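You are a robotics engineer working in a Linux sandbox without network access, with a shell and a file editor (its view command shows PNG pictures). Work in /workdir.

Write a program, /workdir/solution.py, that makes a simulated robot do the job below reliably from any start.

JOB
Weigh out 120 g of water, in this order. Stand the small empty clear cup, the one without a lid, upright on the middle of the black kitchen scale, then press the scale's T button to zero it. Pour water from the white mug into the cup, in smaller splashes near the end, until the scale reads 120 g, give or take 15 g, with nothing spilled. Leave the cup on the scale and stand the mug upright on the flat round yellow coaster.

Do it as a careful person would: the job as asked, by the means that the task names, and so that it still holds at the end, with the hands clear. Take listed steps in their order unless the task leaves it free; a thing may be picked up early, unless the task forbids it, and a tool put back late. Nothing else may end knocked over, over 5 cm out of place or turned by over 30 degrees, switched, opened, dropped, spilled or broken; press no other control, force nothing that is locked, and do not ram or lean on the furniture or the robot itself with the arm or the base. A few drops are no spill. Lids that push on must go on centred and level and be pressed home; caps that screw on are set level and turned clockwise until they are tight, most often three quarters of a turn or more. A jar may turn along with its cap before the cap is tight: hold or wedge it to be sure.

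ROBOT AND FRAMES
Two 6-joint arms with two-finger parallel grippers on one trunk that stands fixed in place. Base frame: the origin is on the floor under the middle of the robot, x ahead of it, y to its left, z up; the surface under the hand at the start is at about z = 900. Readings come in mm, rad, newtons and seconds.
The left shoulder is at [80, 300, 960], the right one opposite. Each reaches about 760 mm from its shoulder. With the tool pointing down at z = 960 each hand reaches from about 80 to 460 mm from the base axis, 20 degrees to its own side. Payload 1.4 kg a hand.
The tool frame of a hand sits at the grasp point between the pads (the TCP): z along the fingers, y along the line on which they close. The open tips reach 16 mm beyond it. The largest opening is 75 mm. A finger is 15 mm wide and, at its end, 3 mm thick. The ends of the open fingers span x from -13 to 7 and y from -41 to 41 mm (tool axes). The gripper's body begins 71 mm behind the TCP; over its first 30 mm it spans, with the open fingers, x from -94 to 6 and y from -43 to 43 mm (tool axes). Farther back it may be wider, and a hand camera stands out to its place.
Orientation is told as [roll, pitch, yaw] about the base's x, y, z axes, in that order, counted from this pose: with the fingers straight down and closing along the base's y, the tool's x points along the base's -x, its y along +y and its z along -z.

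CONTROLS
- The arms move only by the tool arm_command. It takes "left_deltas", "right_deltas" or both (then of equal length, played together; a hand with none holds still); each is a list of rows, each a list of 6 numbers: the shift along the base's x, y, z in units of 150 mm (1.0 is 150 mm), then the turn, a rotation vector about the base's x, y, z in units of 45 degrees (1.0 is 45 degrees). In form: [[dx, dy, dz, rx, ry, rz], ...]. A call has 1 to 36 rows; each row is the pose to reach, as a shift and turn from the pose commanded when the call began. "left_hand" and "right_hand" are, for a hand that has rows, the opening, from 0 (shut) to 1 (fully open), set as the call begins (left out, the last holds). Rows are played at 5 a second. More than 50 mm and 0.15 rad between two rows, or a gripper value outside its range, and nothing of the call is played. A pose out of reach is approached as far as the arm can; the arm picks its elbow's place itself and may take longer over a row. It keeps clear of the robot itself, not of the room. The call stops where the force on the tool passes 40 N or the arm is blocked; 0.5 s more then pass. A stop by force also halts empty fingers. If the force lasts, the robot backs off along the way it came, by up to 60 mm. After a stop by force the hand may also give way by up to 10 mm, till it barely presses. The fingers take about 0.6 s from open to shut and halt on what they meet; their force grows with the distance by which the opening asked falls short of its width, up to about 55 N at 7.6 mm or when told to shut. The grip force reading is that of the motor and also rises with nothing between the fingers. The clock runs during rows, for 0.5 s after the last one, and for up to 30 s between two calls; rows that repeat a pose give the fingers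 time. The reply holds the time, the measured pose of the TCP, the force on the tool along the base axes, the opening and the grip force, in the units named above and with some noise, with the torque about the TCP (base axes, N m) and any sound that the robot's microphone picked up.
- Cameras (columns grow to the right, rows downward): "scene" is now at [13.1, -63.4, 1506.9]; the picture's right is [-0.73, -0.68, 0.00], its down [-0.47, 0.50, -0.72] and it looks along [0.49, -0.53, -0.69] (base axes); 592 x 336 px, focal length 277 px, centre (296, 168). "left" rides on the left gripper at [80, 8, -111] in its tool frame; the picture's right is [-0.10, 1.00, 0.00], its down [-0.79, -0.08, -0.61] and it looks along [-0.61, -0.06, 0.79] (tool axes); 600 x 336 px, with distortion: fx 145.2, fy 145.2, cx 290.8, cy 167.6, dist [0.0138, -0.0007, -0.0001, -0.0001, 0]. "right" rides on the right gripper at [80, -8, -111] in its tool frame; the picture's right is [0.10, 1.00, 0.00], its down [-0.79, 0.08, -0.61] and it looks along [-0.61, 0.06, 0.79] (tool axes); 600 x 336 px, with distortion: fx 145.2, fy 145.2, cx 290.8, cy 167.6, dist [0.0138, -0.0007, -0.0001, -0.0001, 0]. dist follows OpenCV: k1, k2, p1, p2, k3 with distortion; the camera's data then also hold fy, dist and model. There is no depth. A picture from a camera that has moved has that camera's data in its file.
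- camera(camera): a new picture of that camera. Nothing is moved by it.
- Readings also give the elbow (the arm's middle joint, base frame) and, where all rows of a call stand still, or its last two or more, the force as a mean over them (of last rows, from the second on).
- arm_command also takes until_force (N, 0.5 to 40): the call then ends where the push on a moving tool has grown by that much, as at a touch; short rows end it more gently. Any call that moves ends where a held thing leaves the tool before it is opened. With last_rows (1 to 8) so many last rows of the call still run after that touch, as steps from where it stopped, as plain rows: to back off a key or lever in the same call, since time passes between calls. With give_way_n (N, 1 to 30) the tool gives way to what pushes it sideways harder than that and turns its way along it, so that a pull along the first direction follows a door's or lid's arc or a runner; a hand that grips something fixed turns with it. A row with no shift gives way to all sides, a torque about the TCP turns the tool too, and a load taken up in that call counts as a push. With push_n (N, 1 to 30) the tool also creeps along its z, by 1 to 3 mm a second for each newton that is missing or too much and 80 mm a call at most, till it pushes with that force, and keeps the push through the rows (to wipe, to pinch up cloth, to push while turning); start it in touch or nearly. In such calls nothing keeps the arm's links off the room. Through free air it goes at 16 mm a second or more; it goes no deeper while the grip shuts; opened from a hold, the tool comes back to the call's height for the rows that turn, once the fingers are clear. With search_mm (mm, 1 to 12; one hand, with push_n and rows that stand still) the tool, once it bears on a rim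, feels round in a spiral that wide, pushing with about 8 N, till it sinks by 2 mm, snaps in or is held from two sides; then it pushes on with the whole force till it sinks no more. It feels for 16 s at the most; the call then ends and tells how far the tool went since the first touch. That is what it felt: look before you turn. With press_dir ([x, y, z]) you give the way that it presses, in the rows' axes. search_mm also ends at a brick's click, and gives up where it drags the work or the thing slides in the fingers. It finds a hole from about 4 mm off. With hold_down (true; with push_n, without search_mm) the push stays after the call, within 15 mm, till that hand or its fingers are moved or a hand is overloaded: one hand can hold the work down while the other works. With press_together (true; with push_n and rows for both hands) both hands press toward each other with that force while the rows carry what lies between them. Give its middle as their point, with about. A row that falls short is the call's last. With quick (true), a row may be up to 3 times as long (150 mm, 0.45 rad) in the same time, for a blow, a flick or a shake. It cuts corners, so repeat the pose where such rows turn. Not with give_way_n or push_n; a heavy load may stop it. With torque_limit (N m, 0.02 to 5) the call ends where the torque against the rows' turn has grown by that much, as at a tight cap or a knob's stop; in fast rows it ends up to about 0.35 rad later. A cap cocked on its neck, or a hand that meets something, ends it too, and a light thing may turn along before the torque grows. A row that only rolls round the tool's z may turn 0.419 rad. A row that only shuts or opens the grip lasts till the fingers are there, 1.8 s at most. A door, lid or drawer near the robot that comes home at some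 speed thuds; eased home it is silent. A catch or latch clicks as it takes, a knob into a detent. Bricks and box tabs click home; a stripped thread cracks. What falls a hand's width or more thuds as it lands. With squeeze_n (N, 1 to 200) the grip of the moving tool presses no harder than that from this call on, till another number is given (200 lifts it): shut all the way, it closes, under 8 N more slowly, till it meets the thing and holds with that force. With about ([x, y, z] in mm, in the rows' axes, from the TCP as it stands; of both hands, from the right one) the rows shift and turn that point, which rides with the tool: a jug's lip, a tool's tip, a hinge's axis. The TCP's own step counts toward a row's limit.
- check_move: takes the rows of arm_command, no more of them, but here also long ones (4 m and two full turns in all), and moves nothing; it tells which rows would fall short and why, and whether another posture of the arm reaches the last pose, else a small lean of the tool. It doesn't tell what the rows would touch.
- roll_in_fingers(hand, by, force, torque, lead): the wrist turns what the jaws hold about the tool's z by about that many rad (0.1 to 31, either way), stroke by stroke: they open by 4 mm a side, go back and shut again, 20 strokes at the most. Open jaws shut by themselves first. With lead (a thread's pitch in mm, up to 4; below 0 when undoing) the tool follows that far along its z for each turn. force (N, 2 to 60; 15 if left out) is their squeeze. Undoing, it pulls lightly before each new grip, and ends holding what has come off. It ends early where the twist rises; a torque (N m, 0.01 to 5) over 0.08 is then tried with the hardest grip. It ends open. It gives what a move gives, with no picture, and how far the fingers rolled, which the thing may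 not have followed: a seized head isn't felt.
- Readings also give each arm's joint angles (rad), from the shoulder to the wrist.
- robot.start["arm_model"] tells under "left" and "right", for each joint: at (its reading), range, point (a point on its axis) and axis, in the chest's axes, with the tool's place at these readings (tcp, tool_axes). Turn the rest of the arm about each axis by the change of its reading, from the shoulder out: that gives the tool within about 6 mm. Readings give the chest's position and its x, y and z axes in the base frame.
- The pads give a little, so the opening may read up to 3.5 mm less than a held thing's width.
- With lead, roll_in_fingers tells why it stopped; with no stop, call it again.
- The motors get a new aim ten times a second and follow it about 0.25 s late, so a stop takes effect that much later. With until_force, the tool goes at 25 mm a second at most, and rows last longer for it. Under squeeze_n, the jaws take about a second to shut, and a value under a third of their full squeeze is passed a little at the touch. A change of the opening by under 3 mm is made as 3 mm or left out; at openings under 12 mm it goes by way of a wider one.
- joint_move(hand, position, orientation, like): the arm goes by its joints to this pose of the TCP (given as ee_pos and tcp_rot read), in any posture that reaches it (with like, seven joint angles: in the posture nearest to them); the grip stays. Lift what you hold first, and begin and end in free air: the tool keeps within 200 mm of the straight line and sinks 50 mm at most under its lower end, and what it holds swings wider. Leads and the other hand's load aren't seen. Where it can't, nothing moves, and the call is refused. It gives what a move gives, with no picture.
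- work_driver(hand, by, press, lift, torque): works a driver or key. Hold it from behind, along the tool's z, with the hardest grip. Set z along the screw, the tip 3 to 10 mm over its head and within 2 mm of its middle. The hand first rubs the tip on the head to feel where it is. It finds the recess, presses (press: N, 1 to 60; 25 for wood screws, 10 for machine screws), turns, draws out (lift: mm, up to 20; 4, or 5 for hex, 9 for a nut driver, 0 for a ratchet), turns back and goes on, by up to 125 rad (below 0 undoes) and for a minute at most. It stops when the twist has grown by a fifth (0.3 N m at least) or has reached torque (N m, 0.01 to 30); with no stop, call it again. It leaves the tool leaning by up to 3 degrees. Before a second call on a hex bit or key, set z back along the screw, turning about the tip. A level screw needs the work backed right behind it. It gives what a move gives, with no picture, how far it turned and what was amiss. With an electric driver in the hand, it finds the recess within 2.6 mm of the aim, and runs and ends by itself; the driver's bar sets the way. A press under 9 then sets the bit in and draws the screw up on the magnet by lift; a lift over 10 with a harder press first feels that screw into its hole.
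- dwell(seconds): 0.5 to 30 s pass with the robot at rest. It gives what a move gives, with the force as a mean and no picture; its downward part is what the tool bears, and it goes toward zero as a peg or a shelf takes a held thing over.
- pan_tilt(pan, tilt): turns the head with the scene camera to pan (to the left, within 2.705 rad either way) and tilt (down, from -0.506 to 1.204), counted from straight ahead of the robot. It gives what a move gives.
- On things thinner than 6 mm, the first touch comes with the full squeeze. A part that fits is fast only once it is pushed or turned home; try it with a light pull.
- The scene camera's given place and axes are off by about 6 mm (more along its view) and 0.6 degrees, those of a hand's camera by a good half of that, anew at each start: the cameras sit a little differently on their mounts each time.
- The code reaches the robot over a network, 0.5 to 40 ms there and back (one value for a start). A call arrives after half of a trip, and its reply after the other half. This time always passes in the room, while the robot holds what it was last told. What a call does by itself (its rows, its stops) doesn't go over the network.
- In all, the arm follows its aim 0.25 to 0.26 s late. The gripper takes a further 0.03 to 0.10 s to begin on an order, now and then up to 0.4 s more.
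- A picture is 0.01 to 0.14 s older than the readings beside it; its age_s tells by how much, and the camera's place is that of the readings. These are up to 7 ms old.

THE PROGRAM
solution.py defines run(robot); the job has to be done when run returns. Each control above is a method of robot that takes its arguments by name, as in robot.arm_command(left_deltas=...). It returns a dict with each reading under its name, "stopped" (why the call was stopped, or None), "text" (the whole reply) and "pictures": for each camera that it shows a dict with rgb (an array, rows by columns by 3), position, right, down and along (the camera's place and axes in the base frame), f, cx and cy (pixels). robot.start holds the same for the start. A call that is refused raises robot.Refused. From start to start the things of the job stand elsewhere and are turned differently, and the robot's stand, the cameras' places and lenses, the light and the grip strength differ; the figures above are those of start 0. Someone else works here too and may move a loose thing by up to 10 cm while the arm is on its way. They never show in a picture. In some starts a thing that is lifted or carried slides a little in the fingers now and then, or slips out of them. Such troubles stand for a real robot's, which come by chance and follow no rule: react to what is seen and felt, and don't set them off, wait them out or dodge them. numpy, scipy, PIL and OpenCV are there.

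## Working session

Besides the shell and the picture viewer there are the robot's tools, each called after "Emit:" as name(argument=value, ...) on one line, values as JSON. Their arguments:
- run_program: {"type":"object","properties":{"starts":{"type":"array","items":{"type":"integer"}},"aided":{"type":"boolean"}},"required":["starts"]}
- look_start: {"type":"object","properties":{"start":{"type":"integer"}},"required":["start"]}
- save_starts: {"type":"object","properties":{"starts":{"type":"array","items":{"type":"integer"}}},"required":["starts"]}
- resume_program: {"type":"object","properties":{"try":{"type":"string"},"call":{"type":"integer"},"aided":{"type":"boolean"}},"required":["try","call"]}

Start 0 reads:
time_s: 0.0
left_ee_pos: [303.3, 302.5, 1033.2]
left_tcp_rot: [0.005, 0.012, 0.002]
left_ft_force: [0.1, -0.1, -1.4]
left_moment: [0.01, -0.03, 0.01]
left_finger_gap: 74.9
left_finger_force: 0.1
left_joint angles: [-0.007, 0.086, 0.0, 1.527, 1.541, 1.576, -0.003]
left_elbow: [103.2, 300.1, 1223.0]
right_ee_pos: [238.1, -461.1, 1033.6]
right_tcp_rot: [0.003, -0.007, -0.002]
right_ft_force: [0.8, -0.2, -0.8]
right_moment: [0.02, 0.0, -0.01]
right_finger_gap: 74.9
right_finger_force: 0.1
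right_joint angles: [-0.632, 0.024, 0.0, 1.585, 1.529, 1.564, -0.63]
right_elbow: [81.9, -315.9, 1224.0]
chest position: [-0.0, 0.1, 960.0]
chest axes: [[1.0, 0.0, 0.0], [0.0, 1.0, 0.0], [0.0, 0.0, 1.0]]
head pan, tilt: [-0.82, 0.761]
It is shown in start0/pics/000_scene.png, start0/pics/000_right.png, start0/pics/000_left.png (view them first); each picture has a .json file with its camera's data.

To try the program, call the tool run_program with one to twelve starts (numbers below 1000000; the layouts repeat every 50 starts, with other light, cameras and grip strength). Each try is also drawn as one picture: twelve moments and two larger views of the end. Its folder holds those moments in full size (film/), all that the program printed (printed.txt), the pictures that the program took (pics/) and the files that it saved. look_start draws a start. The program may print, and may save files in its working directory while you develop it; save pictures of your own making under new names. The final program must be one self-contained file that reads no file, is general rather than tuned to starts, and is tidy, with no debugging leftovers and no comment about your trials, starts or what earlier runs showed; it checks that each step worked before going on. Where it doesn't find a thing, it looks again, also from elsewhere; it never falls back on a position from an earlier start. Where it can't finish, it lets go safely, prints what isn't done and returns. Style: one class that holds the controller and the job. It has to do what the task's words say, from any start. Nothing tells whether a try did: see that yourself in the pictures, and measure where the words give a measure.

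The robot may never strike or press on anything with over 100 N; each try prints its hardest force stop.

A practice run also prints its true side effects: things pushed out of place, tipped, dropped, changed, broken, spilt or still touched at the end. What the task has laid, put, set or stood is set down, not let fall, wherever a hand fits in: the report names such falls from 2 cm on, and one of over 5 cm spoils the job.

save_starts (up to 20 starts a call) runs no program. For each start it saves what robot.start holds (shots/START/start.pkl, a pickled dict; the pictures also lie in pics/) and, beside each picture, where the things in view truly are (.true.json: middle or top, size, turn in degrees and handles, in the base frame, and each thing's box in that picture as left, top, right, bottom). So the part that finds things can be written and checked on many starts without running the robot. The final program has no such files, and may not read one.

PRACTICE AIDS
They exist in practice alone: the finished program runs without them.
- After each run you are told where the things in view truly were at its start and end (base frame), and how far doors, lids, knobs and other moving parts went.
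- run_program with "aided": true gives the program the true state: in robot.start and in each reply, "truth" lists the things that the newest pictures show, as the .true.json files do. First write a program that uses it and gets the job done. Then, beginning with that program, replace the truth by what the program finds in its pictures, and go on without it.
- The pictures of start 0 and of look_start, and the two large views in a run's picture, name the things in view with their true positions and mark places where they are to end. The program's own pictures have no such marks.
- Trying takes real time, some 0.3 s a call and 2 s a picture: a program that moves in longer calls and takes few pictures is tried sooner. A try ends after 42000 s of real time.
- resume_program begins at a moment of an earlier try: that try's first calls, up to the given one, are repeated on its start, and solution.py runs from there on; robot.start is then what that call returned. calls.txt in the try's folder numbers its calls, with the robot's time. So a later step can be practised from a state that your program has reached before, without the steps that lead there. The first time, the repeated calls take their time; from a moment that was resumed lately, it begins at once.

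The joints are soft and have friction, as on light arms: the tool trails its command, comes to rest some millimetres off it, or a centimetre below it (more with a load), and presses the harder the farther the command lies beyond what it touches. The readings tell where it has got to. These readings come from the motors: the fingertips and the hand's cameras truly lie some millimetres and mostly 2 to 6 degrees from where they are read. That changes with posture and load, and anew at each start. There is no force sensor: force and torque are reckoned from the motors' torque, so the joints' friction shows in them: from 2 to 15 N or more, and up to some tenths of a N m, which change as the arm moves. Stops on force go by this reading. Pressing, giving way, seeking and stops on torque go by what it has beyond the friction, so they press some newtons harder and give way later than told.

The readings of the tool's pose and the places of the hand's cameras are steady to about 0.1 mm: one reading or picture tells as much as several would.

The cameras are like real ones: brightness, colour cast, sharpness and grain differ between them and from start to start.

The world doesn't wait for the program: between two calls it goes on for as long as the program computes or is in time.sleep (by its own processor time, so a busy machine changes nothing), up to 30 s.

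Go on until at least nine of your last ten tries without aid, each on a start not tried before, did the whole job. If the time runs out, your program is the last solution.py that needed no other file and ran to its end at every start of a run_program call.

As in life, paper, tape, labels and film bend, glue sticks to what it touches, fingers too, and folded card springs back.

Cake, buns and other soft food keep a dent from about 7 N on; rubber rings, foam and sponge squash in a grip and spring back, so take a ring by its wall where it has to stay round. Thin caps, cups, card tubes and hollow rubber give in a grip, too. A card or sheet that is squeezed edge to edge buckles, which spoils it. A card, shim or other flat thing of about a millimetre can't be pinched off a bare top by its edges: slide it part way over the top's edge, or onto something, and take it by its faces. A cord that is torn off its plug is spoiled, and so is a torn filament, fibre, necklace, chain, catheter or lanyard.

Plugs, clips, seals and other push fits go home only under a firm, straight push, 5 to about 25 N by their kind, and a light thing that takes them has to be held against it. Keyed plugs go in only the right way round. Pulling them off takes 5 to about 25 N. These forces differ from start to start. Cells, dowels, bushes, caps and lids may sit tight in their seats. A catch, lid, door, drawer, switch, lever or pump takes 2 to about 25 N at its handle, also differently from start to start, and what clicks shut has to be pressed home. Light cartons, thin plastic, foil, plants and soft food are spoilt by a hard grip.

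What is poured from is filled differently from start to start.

```bash
cd /workdir; ls -laR . | head -50; cat start0/pics/*.json; nproc; free -g; python3 -c "import cv2, scipy, numpy; print(cv2.__version__, scipy.__version__, numpy.__version__)"; pip list 2>/dev/null
```

```text
.:
total 16
drwxr-xr-x  4 agent agent 4096 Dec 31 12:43 .
drwxr-xr-x 22 root  root  4096 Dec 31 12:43 ..
drwxr-xr-x  2 agent agent 4096 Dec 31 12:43 pics
drwxr-xr-x  3 agent agent 4096 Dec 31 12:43 start0

./pics:
total 8
drwxr-xr-x 2 agent agent 4096 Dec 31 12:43 .
drwxr-xr-x 4 agent agent 4096 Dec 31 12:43 ..

./start0:
total 12
drwxr-xr-x 3 agent agent 4096 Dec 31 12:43 .
drwxr-xr-x 4 agent agent 4096 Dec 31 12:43 ..
drwxr-xr-x 2 agent agent 4096 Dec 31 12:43 pics

./start0/pics:
total 832
drwxr-xr-x 2 agent agent   4096 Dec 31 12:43 .
drwxr-xr-x 3 agent agent   4096 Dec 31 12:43 ..
-rw-r--r-- 1 agent agent    277 Jan  1  1970 000_left.json
-rw-r--r-- 1 agent agent 268806 Jan  1  1970 000_left.png
-rw-r--r-- 1 agent agent    277 Jan  1  1970 000_right.json
-rw-r--r-- 1 agent agent 283951 Jan  1  1970 000_right.png
-rw-r--r-- 1 agent agent    195 Jan  1  1970 000_scene.json
-rw-r--r-- 1 agent agent 272576 Jan  1  1970 000_scene.png
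{"position": [224.7, 309.7, 1144.6], "right": [0.0955, 0.9954, 0.0033], "down": [0.7946, -0.0782, 0.6021], "along": [0.5997, -0.0549, -0.7984], "f": 145.2, "cx": 290.8, "cy": 167.6, "fy": 145.2, "dist": [0.0138, -0.0007, -0.0001, -0.0001, 0], "model": "radial", "age_s": 0.117}{"position": [156.9, -468.4, 1143.4], "right": [-0.0959, 0.9954, 0.0027], "down": [0.7838, 0.0739, 0.6167], "along": [0.6136, 0.0613, -0.7873], "f": 145.2, "cx": 290.8, "cy": 167.6, "fy": 145.2, "dist": [0.0138, -0.0007, -0.0001, -0.0001, 0], "model": "radial", "age_s": 0.131}{"position": [13.1, -63.4, 1506.9], "right": [-0.7311, -0.6823, 0.0], "down": [-0.4709, 0.5046, -0.7236], "along": [0.4937, -0.529, -0.6902], "f": 277.1, "cx": 296.0, "cy": 168.0, "age_s": 0.127}2
               total        used        free      shared  buff/cache   available
Mem:               3           0           3           0           0           3
Swap:              0           0           0
4.12.0 1.16.1 2.3.5
```

View /workdir/start0/pics/000_scene.png

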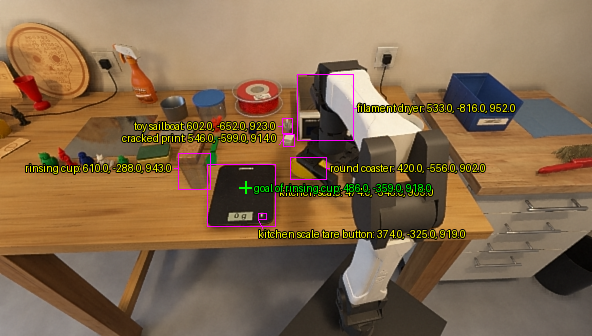

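View /workdir/start0/pics/000_right.png

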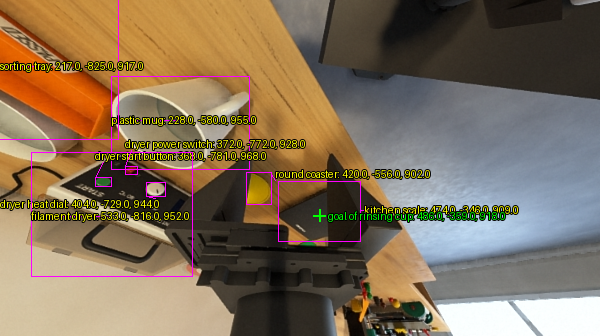

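View /workdir/start0/pics/000_left.png

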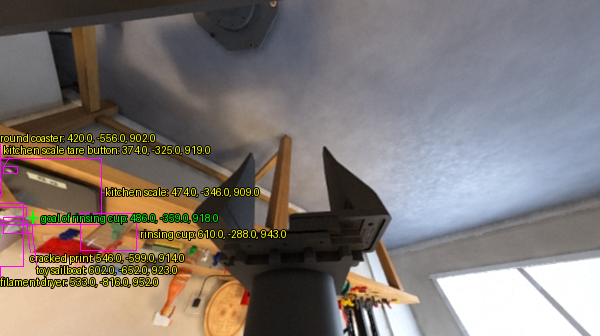

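Emit:
save_starts(starts=[0,1,2,3,4,5,6,7,8,9,10,11,12,13,14,15,16,17,18,19])

```text
shots/0: start.pkl, pics/000_scene.true.json, pics/000_right.true.json, pics/000_left.true.json
shots/1: start.pkl, pics/000_scene.true.json, pics/000_right.true.json, pics/000_left.true.json
shots/2: start.pkl, pics/000_scene.true.json, pics/000_right.true.json, pics/000_left.true.json
shots/3: start.pkl, pics/000_scene.true.json, pics/000_right.true.json, pics/000_left.true.json
shots/4: start.pkl, pics/000_scene.true.json, pics/000_right.true.json, pics/000_left.true.json
shots/5: start.pkl, pics/000_scene.true.json, pics/000_right.true.json, pics/000_left.true.json
shots/6: start.pkl, pics/000_scene.true.json, pics/000_right.true.json, pics/000_left.true.json
shots/7: start.pkl, pics/000_scene.true.json, pics/000_right.true.json, pics/000_left.true.json
shots/8: start.pkl, pics/000_scene.true.json, pics/000_right.true.json, pics/000_left.true.json
shots/9: start.pkl, pics/000_scene.true.json, pics/000_right.true.json, pics/000_left.true.json
shots/10: start.pkl, pics/000_scene.true.json, pics/000_right.true.json, pics/000_left.true.json
shots/11: start.pkl, pics/000_scene.true.json, pics/000_right.true.json, pics/000_left.true.json
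shots/12: start.pkl, pics/000_scene.true.json, pics/000_right.true.json, pics/000_left.true.json
shots/13: start.pkl, pics/000_scene.true.json, pics/000_right.true.json, pics/000_left.true.json
shots/14: start.pkl, pics/000_scene.true.json, pics/000_right.true.json, pics/000_left.true.json
shots/15: start.pkl, pics/000_scene.true.json, pics/000_right.true.json, pics/000_left.true.json
shots/16: start.pkl, pics/000_scene.true.json, pics/000_right.true.json, pics/000_left.true.json
shots/17: start.pkl, pics/000_scene.true.json, pics/000_right.true.json, pics/000_left.true.json
shots/18: start.pkl, pics/000_scene.true.json, pics/000_right.true.json, pics/000_left.true.json
shots/19: start.pkl, pics/000_scene.true.json, pics/000_right.true.json, pics/000_left.true.json
```

```bash
cd /workdir; ls -R shots | head -30; cat shots/0/pics/*scene*.true.json
```

```text
shots:
0
1
10
11
12
13
14
15
16
17
18
19
2
3
4
5
6
7
8
9

shots/0:
pics
start.pkl

shots/0/pics:
000_left.json
000_left.png
000_left.true.json
{"time_s": 0.0, "things": [{"name": "rinsing cup", "centre": [610.0, -288.0, 943.0], "size": [72.0, 70.0, 85.0], "yaw": -47.0, "tilt": 0, "foot_top_z": [900.0, 985.0], "box": [178, 153, 210, 189]}, {"name": "kitchen scale pan", "top": [486.0, -359.0, 918.0], "size": [146.0, 140.0], "yaw": -135.0}, {"name": "kitchen scale tare button", "centre": [374.0, -325.0, 919.0], "handles": [[374.0, -325.0, 921.0]], "moves": "slides", "axis": [0.0, 0.0, -1.0], "now": -0.0, "shut_open": [0.0, 2.0], "box": [258, 213, 266, 219]}, {"name": "plastic mug", "centre": [228.0, -580.0, 955.0], "size": [121.0, 82.0, 110.0], "yaw": 116.0, "tilt": 0, "foot_top_z": [900.0, 1010.0], "handles": [[204.0, -532.0, 963.0]]}, {"name": "round coaster", "centre": [420.0, -556.0, 902.0], "size": [112.0, 112.0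, 4.0], "yaw": 34.0, "tilt": 0, "foot_top_z": [900.0, 904.0], "box": [290, 157, 326, 179]}, {"name": "kitchen scale", "centre": [474.0, -346.0, 909.0], "size": [170.0, 220.0, 18.0], "yaw": -135.0, "tilt": 0, "foot_top_z": [900.0, 918.0], "box": [207, 164, 275, 226]}, {"name": "dryer heat dial", "centre": [404.0, -729.0, 944.0], "handles": [[402.0, -727.0, 944.0]], "moves": "turns", "axis": [0.71, -0.71, 0.0], "pivot": [414.0, -739.0, 944.0], "now": -45.0, "shut_open": [-45.0, 45.0]}, {"name": "dryer start button", "centre": [368.0, -781.0, 968.0], "handles": [[366.0, -779.0, 968.0]], "moves": "slides", "axis": [0.71, -0.71, 0.0], "now": -0.0, "shut_open": [0.0, 2.0]}, {"name": "dryer power switch", "centre": [372.0, -772.0, 928.0], "handles": [[371.0, -771.0, 928.0]], "moves": "slides", "axis": [-0.71, -0.71, 0.0], "now": 0.0, "shut_open": [0.0, 9.0]}, {"name": "cracked print", "centre": [546.0, -599.0, 914.0], "size": [33.0, 30.0, 28.0], "yaw": -155.0, "tilt": 0, "foot_top_z": [900.0, 928.0], "box": [283, 134, 294, 146]}, {"name": "sorting tray", "centre": [217.0, -825.0, 917.0], "size": [170.0, 85.0, 35.0], "yaw": -135.0, "tilt": 0, "foot_top_z": [900.0, 935.0]}, {"name": "toy sailboat", "centre": [602.0, -652.0, 923.0], "size": [32.0, 61.0, 47.0], "yaw": -125.0, "tilt": 0, "foot_top_z": [900.0, 947.0], "box": [282, 118, 292, 133]}, {"name": "filament dryer", "centre": [533.0, -816.0, 952.0], "size": [250.0, 282.0, 105.0], "yaw": -135.0, "tilt": 0, "foot_top_z": [900.0, 1005.0], "box": [297, 74, 353, 140]}]}
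```

Emit:
save_starts(starts=[20,21,22,23,24,25,26,27,28,29,30,31,32,33,34,35,36,37,38,39])

```text
shots/20: start.pkl, pics/000_scene.true.json, pics/000_right.true.json, pics/000_left.true.json
shots/21: start.pkl, pics/000_scene.true.json, pics/000_right.true.json, pics/000_left.true.json
shots/22: start.pkl, pics/000_scene.true.json, pics/000_right.true.json, pics/000_left.true.json
shots/23: start.pkl, pics/000_scene.true.json, pics/000_right.true.json, pics/000_left.true.json
shots/24: start.pkl, pics/000_scene.true.json, pics/000_right.true.json, pics/000_left.true.json
shots/25: start.pkl, pics/000_scene.true.json, pics/000_right.true.json, pics/000_left.true.json
shots/26: start.pkl, pics/000_scene.true.json, pics/000_right.true.json, pics/000_left.true.json
shots/27: start.pkl, pics/000_scene.true.json, pics/000_right.true.json, pics/000_left.true.json
shots/28: start.pkl, pics/000_scene.true.json, pics/000_right.true.json, pics/000_left.true.json
shots/29: start.pkl, pics/000_scene.true.json, pics/000_right.true.json, pics/000_left.true.json
shots/30: start.pkl, pics/000_scene.true.json, pics/000_right.true.json, pics/000_left.true.json
shots/31: start.pkl, pics/000_scene.true.json, pics/000_right.true.json, pics/000_left.true.json
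shots/32: start.pkl, pics/000_scene.true.json, pics/000_right.true.json, pics/000_left.true.json
shots/33: start.pkl, pics/000_scene.true.json, pics/000_right.true.json, pics/000_left.true.json
shots/34: start.pkl, pics/000_scene.true.json, pics/000_right.true.json, pics/000_left.true.json
shots/35: start.pkl, pics/000_scene.true.json, pics/000_right.true.json, pics/000_left.true.json
shots/36: start.pkl, pics/000_scene.true.json, pics/000_right.true.json, pics/000_left.true.json
shots/37: start.pkl, pics/000_scene.true.json, pics/000_right.true.json, pics/000_left.true.json
shots/38: start.pkl, pics/000_scene.true.json, pics/000_right.true.json, pics/000_left.true.json
shots/39: start.pkl, pics/000_scene.true.json, pics/000_right.true.json, pics/000_left.true.json
```

```bash
cd /workdir; mkdir -p dev; cat > dev/summ.py <<'E'
import json,pickle,glob,numpy as np
for s in range(20):
    d=pickle.load(open(f'shots/{s}/start.pkl','rb'))
    th={}
    for c in ['scene','left','right']:
        for t in json.load(open(f'shots/{s}/pics/000_{c}.true.json'))['things']: th[t['name']]=t
    print(s,d['left_ee_pos'],d['right_ee_pos'],d.get('head pan, tilt'))
    for n,t in th.items():
        if any(k in n for k in ['cup','mug','scale','coaster']): print('   ',n,t.get('centre',t.get('top')),t.get('size'),t.get('yaw'),t.get('foot_top_z'),t.get('handles'))
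    print('    others',[n for n in th if not any(k in n for k in ['cup','mug','scale','coaster'])])
d=pickle.load(open(f'shots/0/start.pkl','rb'))
for k,v in d.items():
    if k!='pictures': print(k,v)
print({k:(v if k!='rgb' else v.shape) for k,v in d['pictures']['scene'].items()})
E
python3 dev/summ.py
```

```text
0 [303.3, 302.5, 1033.2] [238.1, -461.1, 1033.6] [-0.82, 0.761]
    rinsing cup [610.0, -288.0, 943.0] [72.0, 70.0, 85.0] -47.0 [900.0, 985.0] None
    kitchen scale pan [486.0, -359.0, 918.0] [146.0, 140.0] -135.0 None None
    kitchen scale tare button [374.0, -325.0, 919.0] None None None [[374.0, -325.0, 921.0]]
    plastic mug [228.0, -580.0, 955.0] [121.0, 82.0, 110.0] 116.0 [900.0, 1010.0] [[204.0, -532.0, 963.0]]
    round coaster [420.0, -556.0, 902.0] [112.0, 112.0, 4.0] 34.0 [900.0, 904.0] None
    kitchen scale [474.0, -346.0, 909.0] [170.0, 220.0, 18.0] -135.0 [900.0, 918.0] None
    others ['dryer heat dial', 'dryer start button', 'dryer power switch', 'cracked print', 'sorting tray', 'toy sailboat', 'filament dryer']
1 [306.9, 300.4, 885.3] [307.1, -300.2, 884.7] [-0.005, 0.894]
    rinsing cup [589.0, 331.0, 943.0] [72.0, 70.0, 85.0] -111.0 [900.0, 985.0] None
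    kitchen scale pan [548.0, 90.0, 918.0] [146.0, 140.0] -90.0 None None
    kitchen scale tare button [444.0, 35.0, 919.0] None None None [[444.0, 35.0, 921.0]]
    plastic mug [446.0, -132.0, 955.0] [121.0, 82.0, 110.0] 41.0 [900.0, 1010.0] [[487.0, -97.0, 963.0]]
    round coaster [638.0, -146.0, 902.0] [112.0, 112.0, 4.0] -133.0 [900.0, 904.0] None
    kitchen scale [530.0, 90.0, 909.0] [170.0, 220.0, 18.0] -90.0 [900.0, 918.0] None
    others ['gear bearing', 'sorting tray', 'sponge', 'chick figurine', 'sanding block', 'fox figurine', 'plastic scraper']
2 [393.6, 300.3, 890.7] [396.3, -300.7, 884.9] [0.25, 0.794]
    rinsing cup [646.0, 271.0, 943.0] [72.0, 70.0, 85.0] -24.0 [900.0, 985.0] None
    kitchen scale pan [598.0, 90.0, 918.0] [146.0, 140.0] -90.0 None None
    kitchen scale tare button [494.0, 35.0, 919.0] None None None [[494.0, 35.0, 921.0]]
    plastic mug [484.0, -116.0, 955.0] [121.0, 82.0, 110.0] -1.0 [900.0, 1010.0] [[537.0, -118.0, 963.0]]
    round coaster [713.0, -181.0, 902.0] [112.0, 112.0, 4.0] 98.0 [900.0, 904.0] None
    kitchen scale [580.0, 90.0, 909.0] [170.0, 220.0, 18.0] -90.0 [900.0, 918.0] None
    others ['gear bearing', 'sorting tray', 'sponge', 'chick figurine', 'sanding block', 'fox figurine', 'plastic scraper', 'dryer power switch', 'dryer heat dial', 'dryer start button']
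3 [281.0, 580.2, 889.1] [398.7, -302.6, 884.9] [0.08, 0.775]
    rinsing cup [545.0, 312.0, 943.0] [72.0, 70.0, 85.0] 146.0 [900.0, 985.0] None
    kitchen scale pan [598.0, 140.0, 918.0] [146.0, 140.0] -90.0 None None
    kitchen scale tare button [494.0, 85.0, 919.0] None None None [[494.0, 85.0, 921.0]]
    plastic mug [497.0, -68.0, 955.0] [121.0, 82.0, 110.0] 143.0 [900.0, 1010.0] [[454.0, -36.0, 963.0]]
    round coaster [662.0, -107.0, 902.0] [112.0, 112.0, 4.0] -28.0 [900.0, 904.0] None
    others ['gear bearing', 'sorting tray', 'dryer power switch', 'dryer heat dial', 'fox figurine', 'chick figurine', 'penguin figurine']
4 [306.4, 302.1, 884.9] [307.9, -300.4, 884.8] [0.033, 0.705]
    rinsing cup [536.0, 277.0, 943.0] [72.0, 70.0, 85.0] 95.0 [900.0, 985.0] None
    kitchen scale pan [548.0, 90.0, 918.0] [146.0, 140.0] -90.0 None None
    kitchen scale tare button [444.0, 35.0, 919.0] None None None [[444.0, 35.0, 921.0]]
    plastic mug [474.0, -205.0, 955.0] [121.0, 82.0, 110.0] 173.0 [900.0, 1010.0] [[420.0, -199.0, 963.0]]
    round coaster [644.0, -86.0, 902.0] [112.0, 112.0, 4.0] -80.0 [900.0, 904.0] None
    kitchen scale [530.0, 90.0, 909.0] [170.0, 220.0, 18.0] -90.0 [900.0, 918.0] None
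    others ['gear bearing', 'sorting tray', 'sponge', 'chick figurine', 'sanding block', 'fox figurine', 'plastic scraper']
5 [396.0, 299.6, 887.5] [397.7, -303.2, 884.9] [-0.044, 0.899]
    rinsing cup [596.0, 258.0, 943.0] [72.0, 70.0, 85.0] 20.0 [900.0, 985.0] None
    kitchen scale pan [598.0, 90.0, 918.0] [146.0, 140.0] -90.0 None None
    kitchen scale tare button [494.0, 35.0, 919.0] None None None [[494.0, 35.0, 921.0]]
    plastic mug [621.0, -213.0, 955.0] [121.0, 82.0, 110.0] 2.0 [900.0, 1010.0] [[674.0, -211.0, 963.0]]
    round coaster [614.0, -81.0, 902.0] [112.0, 112.0, 4.0] -69.0 [900.0, 904.0] None
    kitchen scale [580.0, 90.0, 909.0] [170.0, 220.0, 18.0] -90.0 [900.0, 918.0] None
    others ['gear bearing', 'sorting tray', 'sponge', 'chick figurine', 'sanding block', 'plastic scraper', 'fox figurine', 'dryer power switch', 'dryer heat dial', 'dryer start button']
6 [307.0, 299.9, 885.5] [307.1, -300.5, 884.5] [-0.08, 0.946]
    rinsing cup [466.0, 280.0, 943.0] [72.0, 70.0, 85.0] 167.0 [900.0, 985.0] None
    kitchen scale pan [548.0, 90.0, 918.0] [146.0, 140.0] -90.0 None None
    kitchen scale tare button [444.0, 35.0, 919.0] None None None [[444.0, 35.0, 921.0]]
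    plastic mug [442.0, -175.0, 955.0] [121.0, 82.0, 110.0] -150.0 [900.0, 1010.0] [[396.0, -202.0, 963.0]]
    round coaster [647.0, -152.0, 902.0] [112.0, 112.0, 4.0] -27.0 [900.0, 904.0] None
    kitchen scale [530.0, 90.0, 909.0] [170.0, 220.0, 18.0] -90.0 [900.0, 918.0] None
    others ['gear bearing', 'sorting tray', 'sponge', 'chick figurine', 'sanding block', 'fox figurine', 'plastic scraper']
7 [279.5, 577.3, 886.5] [305.5, -302.1, 883.7] [-0.019, 0.798]
    rinsing cup [501.0, 336.0, 943.0] [72.0, 70.0, 85.0] 90.0 [900.0, 985.0] None
    kitchen scale pan [548.0, 140.0, 918.0] [146.0, 140.0] -90.0 None None
    kitchen scale tare button [444.0, 85.0, 919.0] None None None [[444.0, 85.0, 921.0]]
    plastic mug [459.0, -191.0, 955.0] [121.0, 82.0, 110.0] -97.0 [900.0, 1010.0] [[453.0, -245.0, 963.0]]
    round coaster [616.0, -120.0, 902.0] [112.0, 112.0, 4.0] 146.0 [900.0, 904.0] None
    others ['gear bearing', 'sorting tray', 'fox figurine', 'chick figurine', 'penguin figurine', 'gnome figurine', 'owl figurine', 'sponge']
8 [306.3, 299.3, 884.7] [307.0, -300.8, 884.3] [-0.218, 0.752]
    rinsing cup [466.0, 279.0, 943.0] [72.0, 70.0, 85.0] 168.0 [900.0, 985.0] None
    kitchen scale pan [548.0, 90.0, 918.0] [146.0, 140.0] -90.0 None None
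    kitchen scale tare button [444.0, 35.0, 919.0] None None None [[444.0, 35.0, 921.0]]
    plastic mug [476.0, -203.0, 955.0] [121.0, 82.0, 110.0] 73.0 [900.0, 1010.0] [[492.0, -152.0, 963.0]]
    round coaster [652.0, -178.0, 902.0] [112.0, 112.0, 4.0] -76.0 [900.0, 904.0] None
    kitchen scale [530.0, 90.0, 909.0] [170.0, 220.0, 18.0] -90.0 [900.0, 918.0] None
    others ['gear bearing', 'sorting tray', 'sponge', 'chick figurine', 'sanding block', 'fox figurine', 'plastic scraper']
9 [306.9, 299.2, 886.1] [307.3, -300.0, 884.6] [0.147, 0.965]
    rinsing cup [561.0, 281.0, 943.0] [72.0, 70.0, 85.0] -50.0 [900.0, 985.0] None
    kitchen scale pan [548.0, 90.0, 918.0] [146.0, 140.0] -90.0 None None
    kitchen scale tare button [444.0, 35.0, 919.0] None None None [[444.0, 35.0, 921.0]]
    plastic mug [539.0, -245.0, 955.0] [121.0, 82.0, 110.0] -48.0 [900.0, 1010.0] [[575.0, -284.0, 963.0]]
    round coaster [533.0, -93.0, 902.0] [112.0, 112.0, 4.0] -79.0 [900.0, 904.0] None
    kitchen scale [530.0, 90.0, 909.0] [170.0, 220.0, 18.0] -90.0 [900.0, 918.0] None
    others ['gear bearing', 'sorting tray', 'sponge', 'chick figurine', 'sanding block', 'fox figurine', 'plastic scraper']
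10 [306.6, 302.6, 884.9] [306.3, -299.4, 884.3] [-0.258, 0.757]
    rinsing cup [563.0, 183.0, 943.0] [72.0, 70.0, 85.0] 50.0 [900.0, 985.0] None
    kitchen scale pan [548.0, -10.0, 918.0] [146.0, 140.0] -90.0 None None
    kitchen scale tare button [444.0, -65.0, 919.0] None None None [[444.0, -65.0, 921.0]]
    plastic mug [520.0, -303.0, 955.0] [121.0, 82.0, 110.0] -94.0 [900.0, 1010.0] [[516.0, -356.0, 963.0]]
    round coaster [672.0, -267.0, 902.0] [112.0, 112.0, 4.0] -96.0 [900.0, 904.0] None
    kitchen scale [530.0, -10.0, 909.0] [170.0, 220.0, 18.0] -90.0 [900.0, 918.0] None
    others ['gear bearing', 'chick figurine', 'fox figurine', 'sponge', 'penguin figurine', 'sanding block', 'gnome figurine', 'sorting tray', 'dryer heat dial']
11 [305.8, 300.0, 885.5] [308.6, -300.6, 884.7] [0.171, 0.942]
    rinsing cup [442.0, 285.0, 943.0] [72.0, 70.0, 85.0] -143.0 [900.0, 985.0] None
    kitchen scale pan [548.0, 90.0, 918.0] [146.0, 140.0] -90.0 None None
    kitchen scale tare button [444.0, 35.0, 919.0] None None None [[444.0, 35.0, 921.0]]
    plastic mug [547.0, -216.0, 955.0] [121.0, 82.0, 110.0] -18.0 [900.0, 1010.0] [[597.0, -232.0, 963.0]]
    round coaster [582.0, -73.0, 902.0] [112.0, 112.0, 4.0] -1.0 [900.0, 904.0] None
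    kitchen scale [530.0, 90.0, 909.0] [170.0, 220.0, 18.0] -90.0 [900.0, 918.0] None
    others ['gear bearing', 'sorting tray', 'sponge', 'chick figurine', 'sanding block', 'fox figurine', 'plastic scraper']
12 [269.1, 584.4, 887.3] [306.3, -299.6, 884.6] [0.34, 0.874]
    rinsing cup [478.0, 409.0, 943.0] [72.0, 70.0, 85.0] 91.0 [900.0, 985.0] None
    kitchen scale pan [548.0, 90.0, 918.0] [146.0, 140.0] -90.0 None None
    kitchen scale tare button [444.0, 35.0, 919.0] None None None [[444.0, 35.0, 921.0]]
    plastic mug [438.0, -84.0, 955.0] [121.0, 82.0, 110.0] 90.0 [900.0, 1010.0] [[438.0, -31.0, 963.0]]
    round coaster [617.0, -150.0, 902.0] [112.0, 112.0, 4.0] -19.0 [900.0, 904.0] None
    others ['gear bearing', 'penguin figurine', 'fox figurine', 'sorting tray', 'gnome figurine', 'chick figurine', 'owl figurine']
13 [297.2, 564.4, 887.6] [307.0, -298.3, 884.6] [0.023, 0.846]
    rinsing cup [524.0, 333.0, 943.0] [72.0, 70.0, 85.0] 131.0 [900.0, 985.0] None
    kitchen scale pan [548.0, 90.0, 918.0] [146.0, 140.0] -90.0 None None
    kitchen scale tare button [444.0, 35.0, 919.0] None None None [[444.0, 35.0, 921.0]]
    plastic mug [496.0, -194.0, 955.0] [121.0, 82.0, 110.0] 177.0 [900.0, 1010.0] [[443.0, -191.0, 963.0]]
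    round coaster [652.0, -180.0, 902.0] [112.0, 112.0, 4.0] 127.0 [900.0, 904.0] None
    kitchen scale [530.0, 90.0, 909.0] [170.0, 220.0, 18.0] -90.0 [900.0, 918.0] None
    others ['gear bearing', 'fox figurine', 'penguin figurine', 'chick figurine', 'gnome figurine', 'owl figurine', 'sorting tray', 'sponge']
14 [265.3, 587.5, 887.4] [308.1, -300.0, 885.2] [0.435, 0.883]
    rinsing cup [483.0, 402.0, 943.0] [72.0, 70.0, 85.0] -144.0 [900.0, 985.0] None
    kitchen scale pan [548.0, 90.0, 918.0] [146.0, 140.0] -90.0 None None
    kitchen scale tare button [444.0, 35.0, 919.0] None None None [[444.0, 35.0, 921.0]]
    plastic mug [478.0, -77.0, 955.0] [121.0, 82.0, 110.0] -155.0 [900.0, 1010.0] [[430.0, -99.0, 963.0]]
    round coaster [645.0, -87.0, 902.0] [112.0, 112.0, 4.0] -10.0 [900.0, 904.0] None
    others ['gear bearing', 'sorting tray', 'penguin figurine', 'fox figurine', 'gnome figurine', 'chick figurine', 'owl figurine']
15 [298.3, 563.2, 887.3] [308.1, -300.3, 884.7] [0.262, 0.888]
    rinsing cup [521.0, 360.0, 943.0] [72.0, 70.0, 85.0] -74.0 [900.0, 985.0] None
    kitchen scale pan [548.0, 40.0, 918.0] [146.0, 140.0] -90.0 None None
    kitchen scale tare button [444.0, -15.0, 919.0] None None None [[444.0, -15.0, 921.0]]
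    plastic mug [462.0, -171.0, 955.0] [121.0, 82.0, 110.0] 140.0 [900.0, 1010.0] [[421.0, -137.0, 963.0]]
    round coaster [643.0, -166.0, 902.0] [112.0, 112.0, 4.0] 167.0 [900.0, 904.0] None
    kitchen scale [530.0, 40.0, 909.0] [170.0, 220.0, 18.0] -90.0 [900.0, 918.0] None
    others ['gear bearing', 'penguin figurine', 'gnome figurine', 'fox figurine', 'owl figurine', 'chick figurine', 'sorting tray', 'dryer heat dial']
16 [306.1, 302.1, 884.6] [307.0, -300.3, 884.6] [0.22, 0.85]
    rinsing cup [476.0, 295.0, 943.0] [72.0, 70.0, 85.0] -107.0 [900.0, 985.0] None
    kitchen scale pan [548.0, -10.0, 918.0] [146.0, 140.0] -90.0 None None
    kitchen scale tare button [444.0, -65.0, 919.0] None None None [[444.0, -65.0, 921.0]]
    plastic mug [454.0, -217.0, 955.0] [121.0, 82.0, 110.0] 176.0 [900.0, 1010.0] [[401.0, -213.0, 963.0]]
    round coaster [649.0, -262.0, 902.0] [112.0, 112.0, 4.0] 82.0 [900.0, 904.0] None
    kitchen scale [530.0, -10.0, 909.0] [170.0, 220.0, 18.0] -90.0 [900.0, 918.0] None
    others ['gear bearing', 'green sun gear', 'chick figurine', 'fox figurine', 'sponge', 'penguin figurine', 'sanding block', 'gnome figurine', 'sorting tray', 'dryer heat dial']
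17 [307.1, 302.7, 885.3] [306.4, -301.0, 884.6] [0.155, 0.693]
    rinsing cup [508.0, 234.0, 943.0] [72.0, 70.0, 85.0] -55.0 [900.0, 985.0] None
    kitchen scale pan [598.0, -60.0, 918.0] [146.0, 140.0] -90.0 None None
    kitchen scale tare button [494.0, -115.0, 919.0] None None None [[494.0, -115.0, 921.0]]
    plastic mug [513.0, -229.0, 955.0] [121.0, 82.0, 110.0] -77.0 [900.0, 1010.0] [[526.0, -281.0, 963.0]]
    round coaster [699.0, -320.0, 902.0] [112.0, 112.0, 4.0] 58.0 [900.0, 904.0] None
    kitchen scale [580.0, -60.0, 909.0] [170.0, 220.0, 18.0] -90.0 [900.0, 918.0] None
    others ['chick figurine', 'fox figurine', 'gear bearing', 'penguin figurine', 'sponge']
18 [305.5, 300.0, 884.9] [306.9, -300.2, 884.2] [-0.197, 0.71]
    rinsing cup [531.0, 268.0, 943.0] [72.0, 70.0, 85.0] 178.0 [900.0, 985.0] None
    kitchen scale pan [548.0, 90.0, 918.0] [146.0, 140.0] -90.0 None None
    kitchen scale tare button [444.0, 35.0, 919.0] None None None [[444.0, 35.0, 921.0]]
    plastic mug [480.0, -187.0, 955.0] [121.0, 82.0, 110.0] 9.0 [900.0, 1010.0] [[533.0, -178.0, 963.0]]
    round coaster [636.0, -109.0, 902.0] [112.0, 112.0, 4.0] -2.0 [900.0, 904.0] None
    kitchen scale [530.0, 90.0, 909.0] [170.0, 220.0, 18.0] -90.0 [900.0, 918.0] None
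    others ['gear bearing', 'sorting tray', 'sponge', 'chick figurine', 'sanding block', 'fox figurine', 'plastic scraper']
19 [259.3, 596.4, 887.7] [397.5, -303.2, 885.5] [0.157, 0.698]
    rinsing cup [534.0, 458.0, 943.0] [72.0, 70.0, 85.0] 137.0 [900.0, 985.0] None
    kitchen scale pan [598.0, 140.0, 918.0] [146.0, 140.0] -90.0 None None
    kitchen scale tare button [494.0, 85.0, 919.0] None None None [[494.0, 85.0, 921.0]]
    plastic mug [529.0, -63.0, 955.0] [121.0, 82.0, 110.0] 61.0 [900.0, 1010.0] [[555.0, -16.0, 963.0]]
    round coaster [716.0, -102.0, 902.0] [112.0, 112.0, 4.0] -103.0 [900.0, 904.0] None
    others ['gear bearing', 'sorting tray', 'dryer power switch', 'dryer heat dial', 'dryer start button']
stopped None
text time_s: 0.0
left_ee_pos: [303.3, 302.5, 1033.2]
left_tcp_rot: [0.005, 0.012, 0.002]
left_ft_force: [0.1, -0.1, -1.4]
left_moment: [0.01, -0.03, 0.01]
left_finger_gap: 74.9
left_finger_force: 0.1
left_joint angles: [-0.007, 0.086, 0.0, 1.527, 1.541, 1.576, -0.003]
left_elbow: [103.2, 300.1, 1223.0]
right_ee_pos: [238.1, -461.1, 1033.6]
right_tcp_rot: [0.003, -0.007, -0.002]
right_ft_force: [0.8, -0.2, -0.8]
right_moment: [0.02, 0.0, -0.01]
right_finger_gap: 74.9
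right_finger_force: 0.1
right_joint angles: [-0.632, 0.024, 0.0, 1.585, 1.529, 1.564, -0.63]
right_elbow: [81.9, -315.9, 1224.0]
chest position: [-0.0, 0.1, 960.0]
chest axes: [[1.0, 0.0, 0.0], [0.0, 1.0, 0.0], [0.0, 0.0, 1.0]]
head pan, tilt: [-0.82, 0.761]
time_s 0.0
left_ee_pos [303.3, 302.5, 1033.2]
left_tcp_rot [0.005, 0.012, 0.002]
left_ft_force [0.1, -0.1, -1.4]
left_moment [0.01, -0.03, 0.01]
left_finger_gap 74.9
left_finger_force 0.1
left_joint angles [-0.007, 0.086, 0.0, 1.527, 1.541, 1.576, -0.003]
left_elbow [103.2, 300.1, 1223.0]
right_ee_pos [238.1, -461.1, 1033.6]
right_tcp_rot [0.003, -0.007, -0.002]
right_ft_force [0.8, -0.2, -0.8]
right_moment [0.02, 0.0, -0.01]
right_finger_gap 74.9
right_finger_force 0.1
right_joint angles [-0.632, 0.024, 0.0, 1.585, 1.529, 1.564, -0.63]
right_elbow [81.9, -315.9, 1224.0]
chest position [-0.0, 0.1, 960.0]
chest axes [[1.0, 0.0, 0.0], [0.0, 1.0, 0.0], [0.0, 0.0, 1.0]]
head pan, tilt [-0.82, 0.761]
arm_model {'left': {'at': [-0.00628, 0.0857, 0.0, 1.52699, 1.5406, 1.57638, -0.00401], 'range': [[-2.58309, 3.01942], [-1.53589, 2.05949], [0.0, 0.0], [0.03491, 3.05433], [-1.53589, 1.53589], [0.03491, 3.10669], [-2.05949, 2.05949]], 'point': [[60.0, 300.0, -40.9], [80.0, 300.1, 0.0], [80.0, 300.1, 0.0], [102.6, 300.2, 263.0], [349.9, 301.8, 312.7], [388.5, 302.0, 238.3], [348.6, 302.0, 203.4]], 'axis': [[0.0, 0.0, -1.0], [-0.0062, 1.0, 0.0], [0.0, 0.0, 0.0], [-0.0062, 1.0, 0.0], [-0.0062, 1.0, 0.0], [0.9999, 0.0062, -0.0116], [0.0116, -0.0056, 0.9999]], 'slides': [False, False, False, False, False, False, False], 'tcp': [303.1, 302.6, 73.0], 'tool_axes': [[-0.9999, -0.0022, 0.0116], [-0.0022, 1.0, 0.0056], [-0.0116, 0.0056, -0.9999]]}, 'right': {'at': [-0.63129, 0.02513, 0.0, 1.58511, 1.52873, 1.56382, -0.62954], 'range': [[-2.58309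, 3.01942], [-1.53589, 2.05949], [0.0, 0.0], [0.03491, 3.05433], [-1.53589, 1.53589], [0.03491, 3.10669], [-2.05949, 2.05949]], 'point': [[60.0, -300.0, -40.9], [76.2, -311.8, 0.0], [76.2, -311.8, 0.0], [81.5, -315.7, 263.9], [281.1, -461.6, 314.2], [313.1, -485.0, 240.3], [281.4, -461.6, 204.9]], 'axis': [[0.0, 0.0, 1.0], [0.5902, 0.8072, 0.0], [0.0, 0.0, 0.0], [0.5902, 0.8072, 0.0], [0.5902, 0.8072, 0.0], [-0.8072, 0.5902, -0.0026], [0.0063, 0.0041, -1.0]], 'slides': [False, False, False, False, False, False, False], 'tcp': [238.2, -461.0, 73.6], 'tool_axes': [[-1.0, 0.0018, -0.0063], [0.0017, 1.0, 0.0041], [0.0063, 0.0041, -1.0]]}}
{'position': array([  13.1,  -63.4, 1506.9]), 'right': array([-0.7311, -0.6823,  0.    ]), 'down': array([-0.4709,  0.5046, -0.7236]), 'along': array([ 0.4937, -0.529 , -0.6902]), 'f': 277.1, 'cx': 296.0, 'cy': 168.0, 'age_s': 0.127, 'rgb': (336, 592, 3)}
```

Emit:
save_starts(starts=[40,41,42,43,44,45,46,47,48,49])

```text
shots/40: start.pkl, pics/000_scene.true.json, pics/000_right.true.json, pics/000_left.true.json
shots/41: start.pkl, pics/000_scene.true.json, pics/000_right.true.json, pics/000_left.true.json
shots/42: start.pkl, pics/000_scene.true.json, pics/000_right.true.json, pics/000_left.true.json
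shots/43: start.pkl, pics/000_scene.true.json, pics/000_right.true.json, pics/000_left.true.json
shots/44: start.pkl, pics/000_scene.true.json, pics/000_right.true.json, pics/000_left.true.json
shots/45: start.pkl, pics/000_scene.true.json, pics/000_right.true.json, pics/000_left.true.json
shots/46: start.pkl, pics/000_scene.true.json, pics/000_right.true.json, pics/000_left.true.json
shots/47: start.pkl, pics/000_scene.true.json, pics/000_right.true.json, pics/000_left.true.json
shots/48: start.pkl, pics/000_scene.true.json, pics/000_right.true.json, pics/000_left.true.json
shots/49: start.pkl, pics/000_scene.true.json, pics/000_right.true.json, pics/000_left.true.json
```

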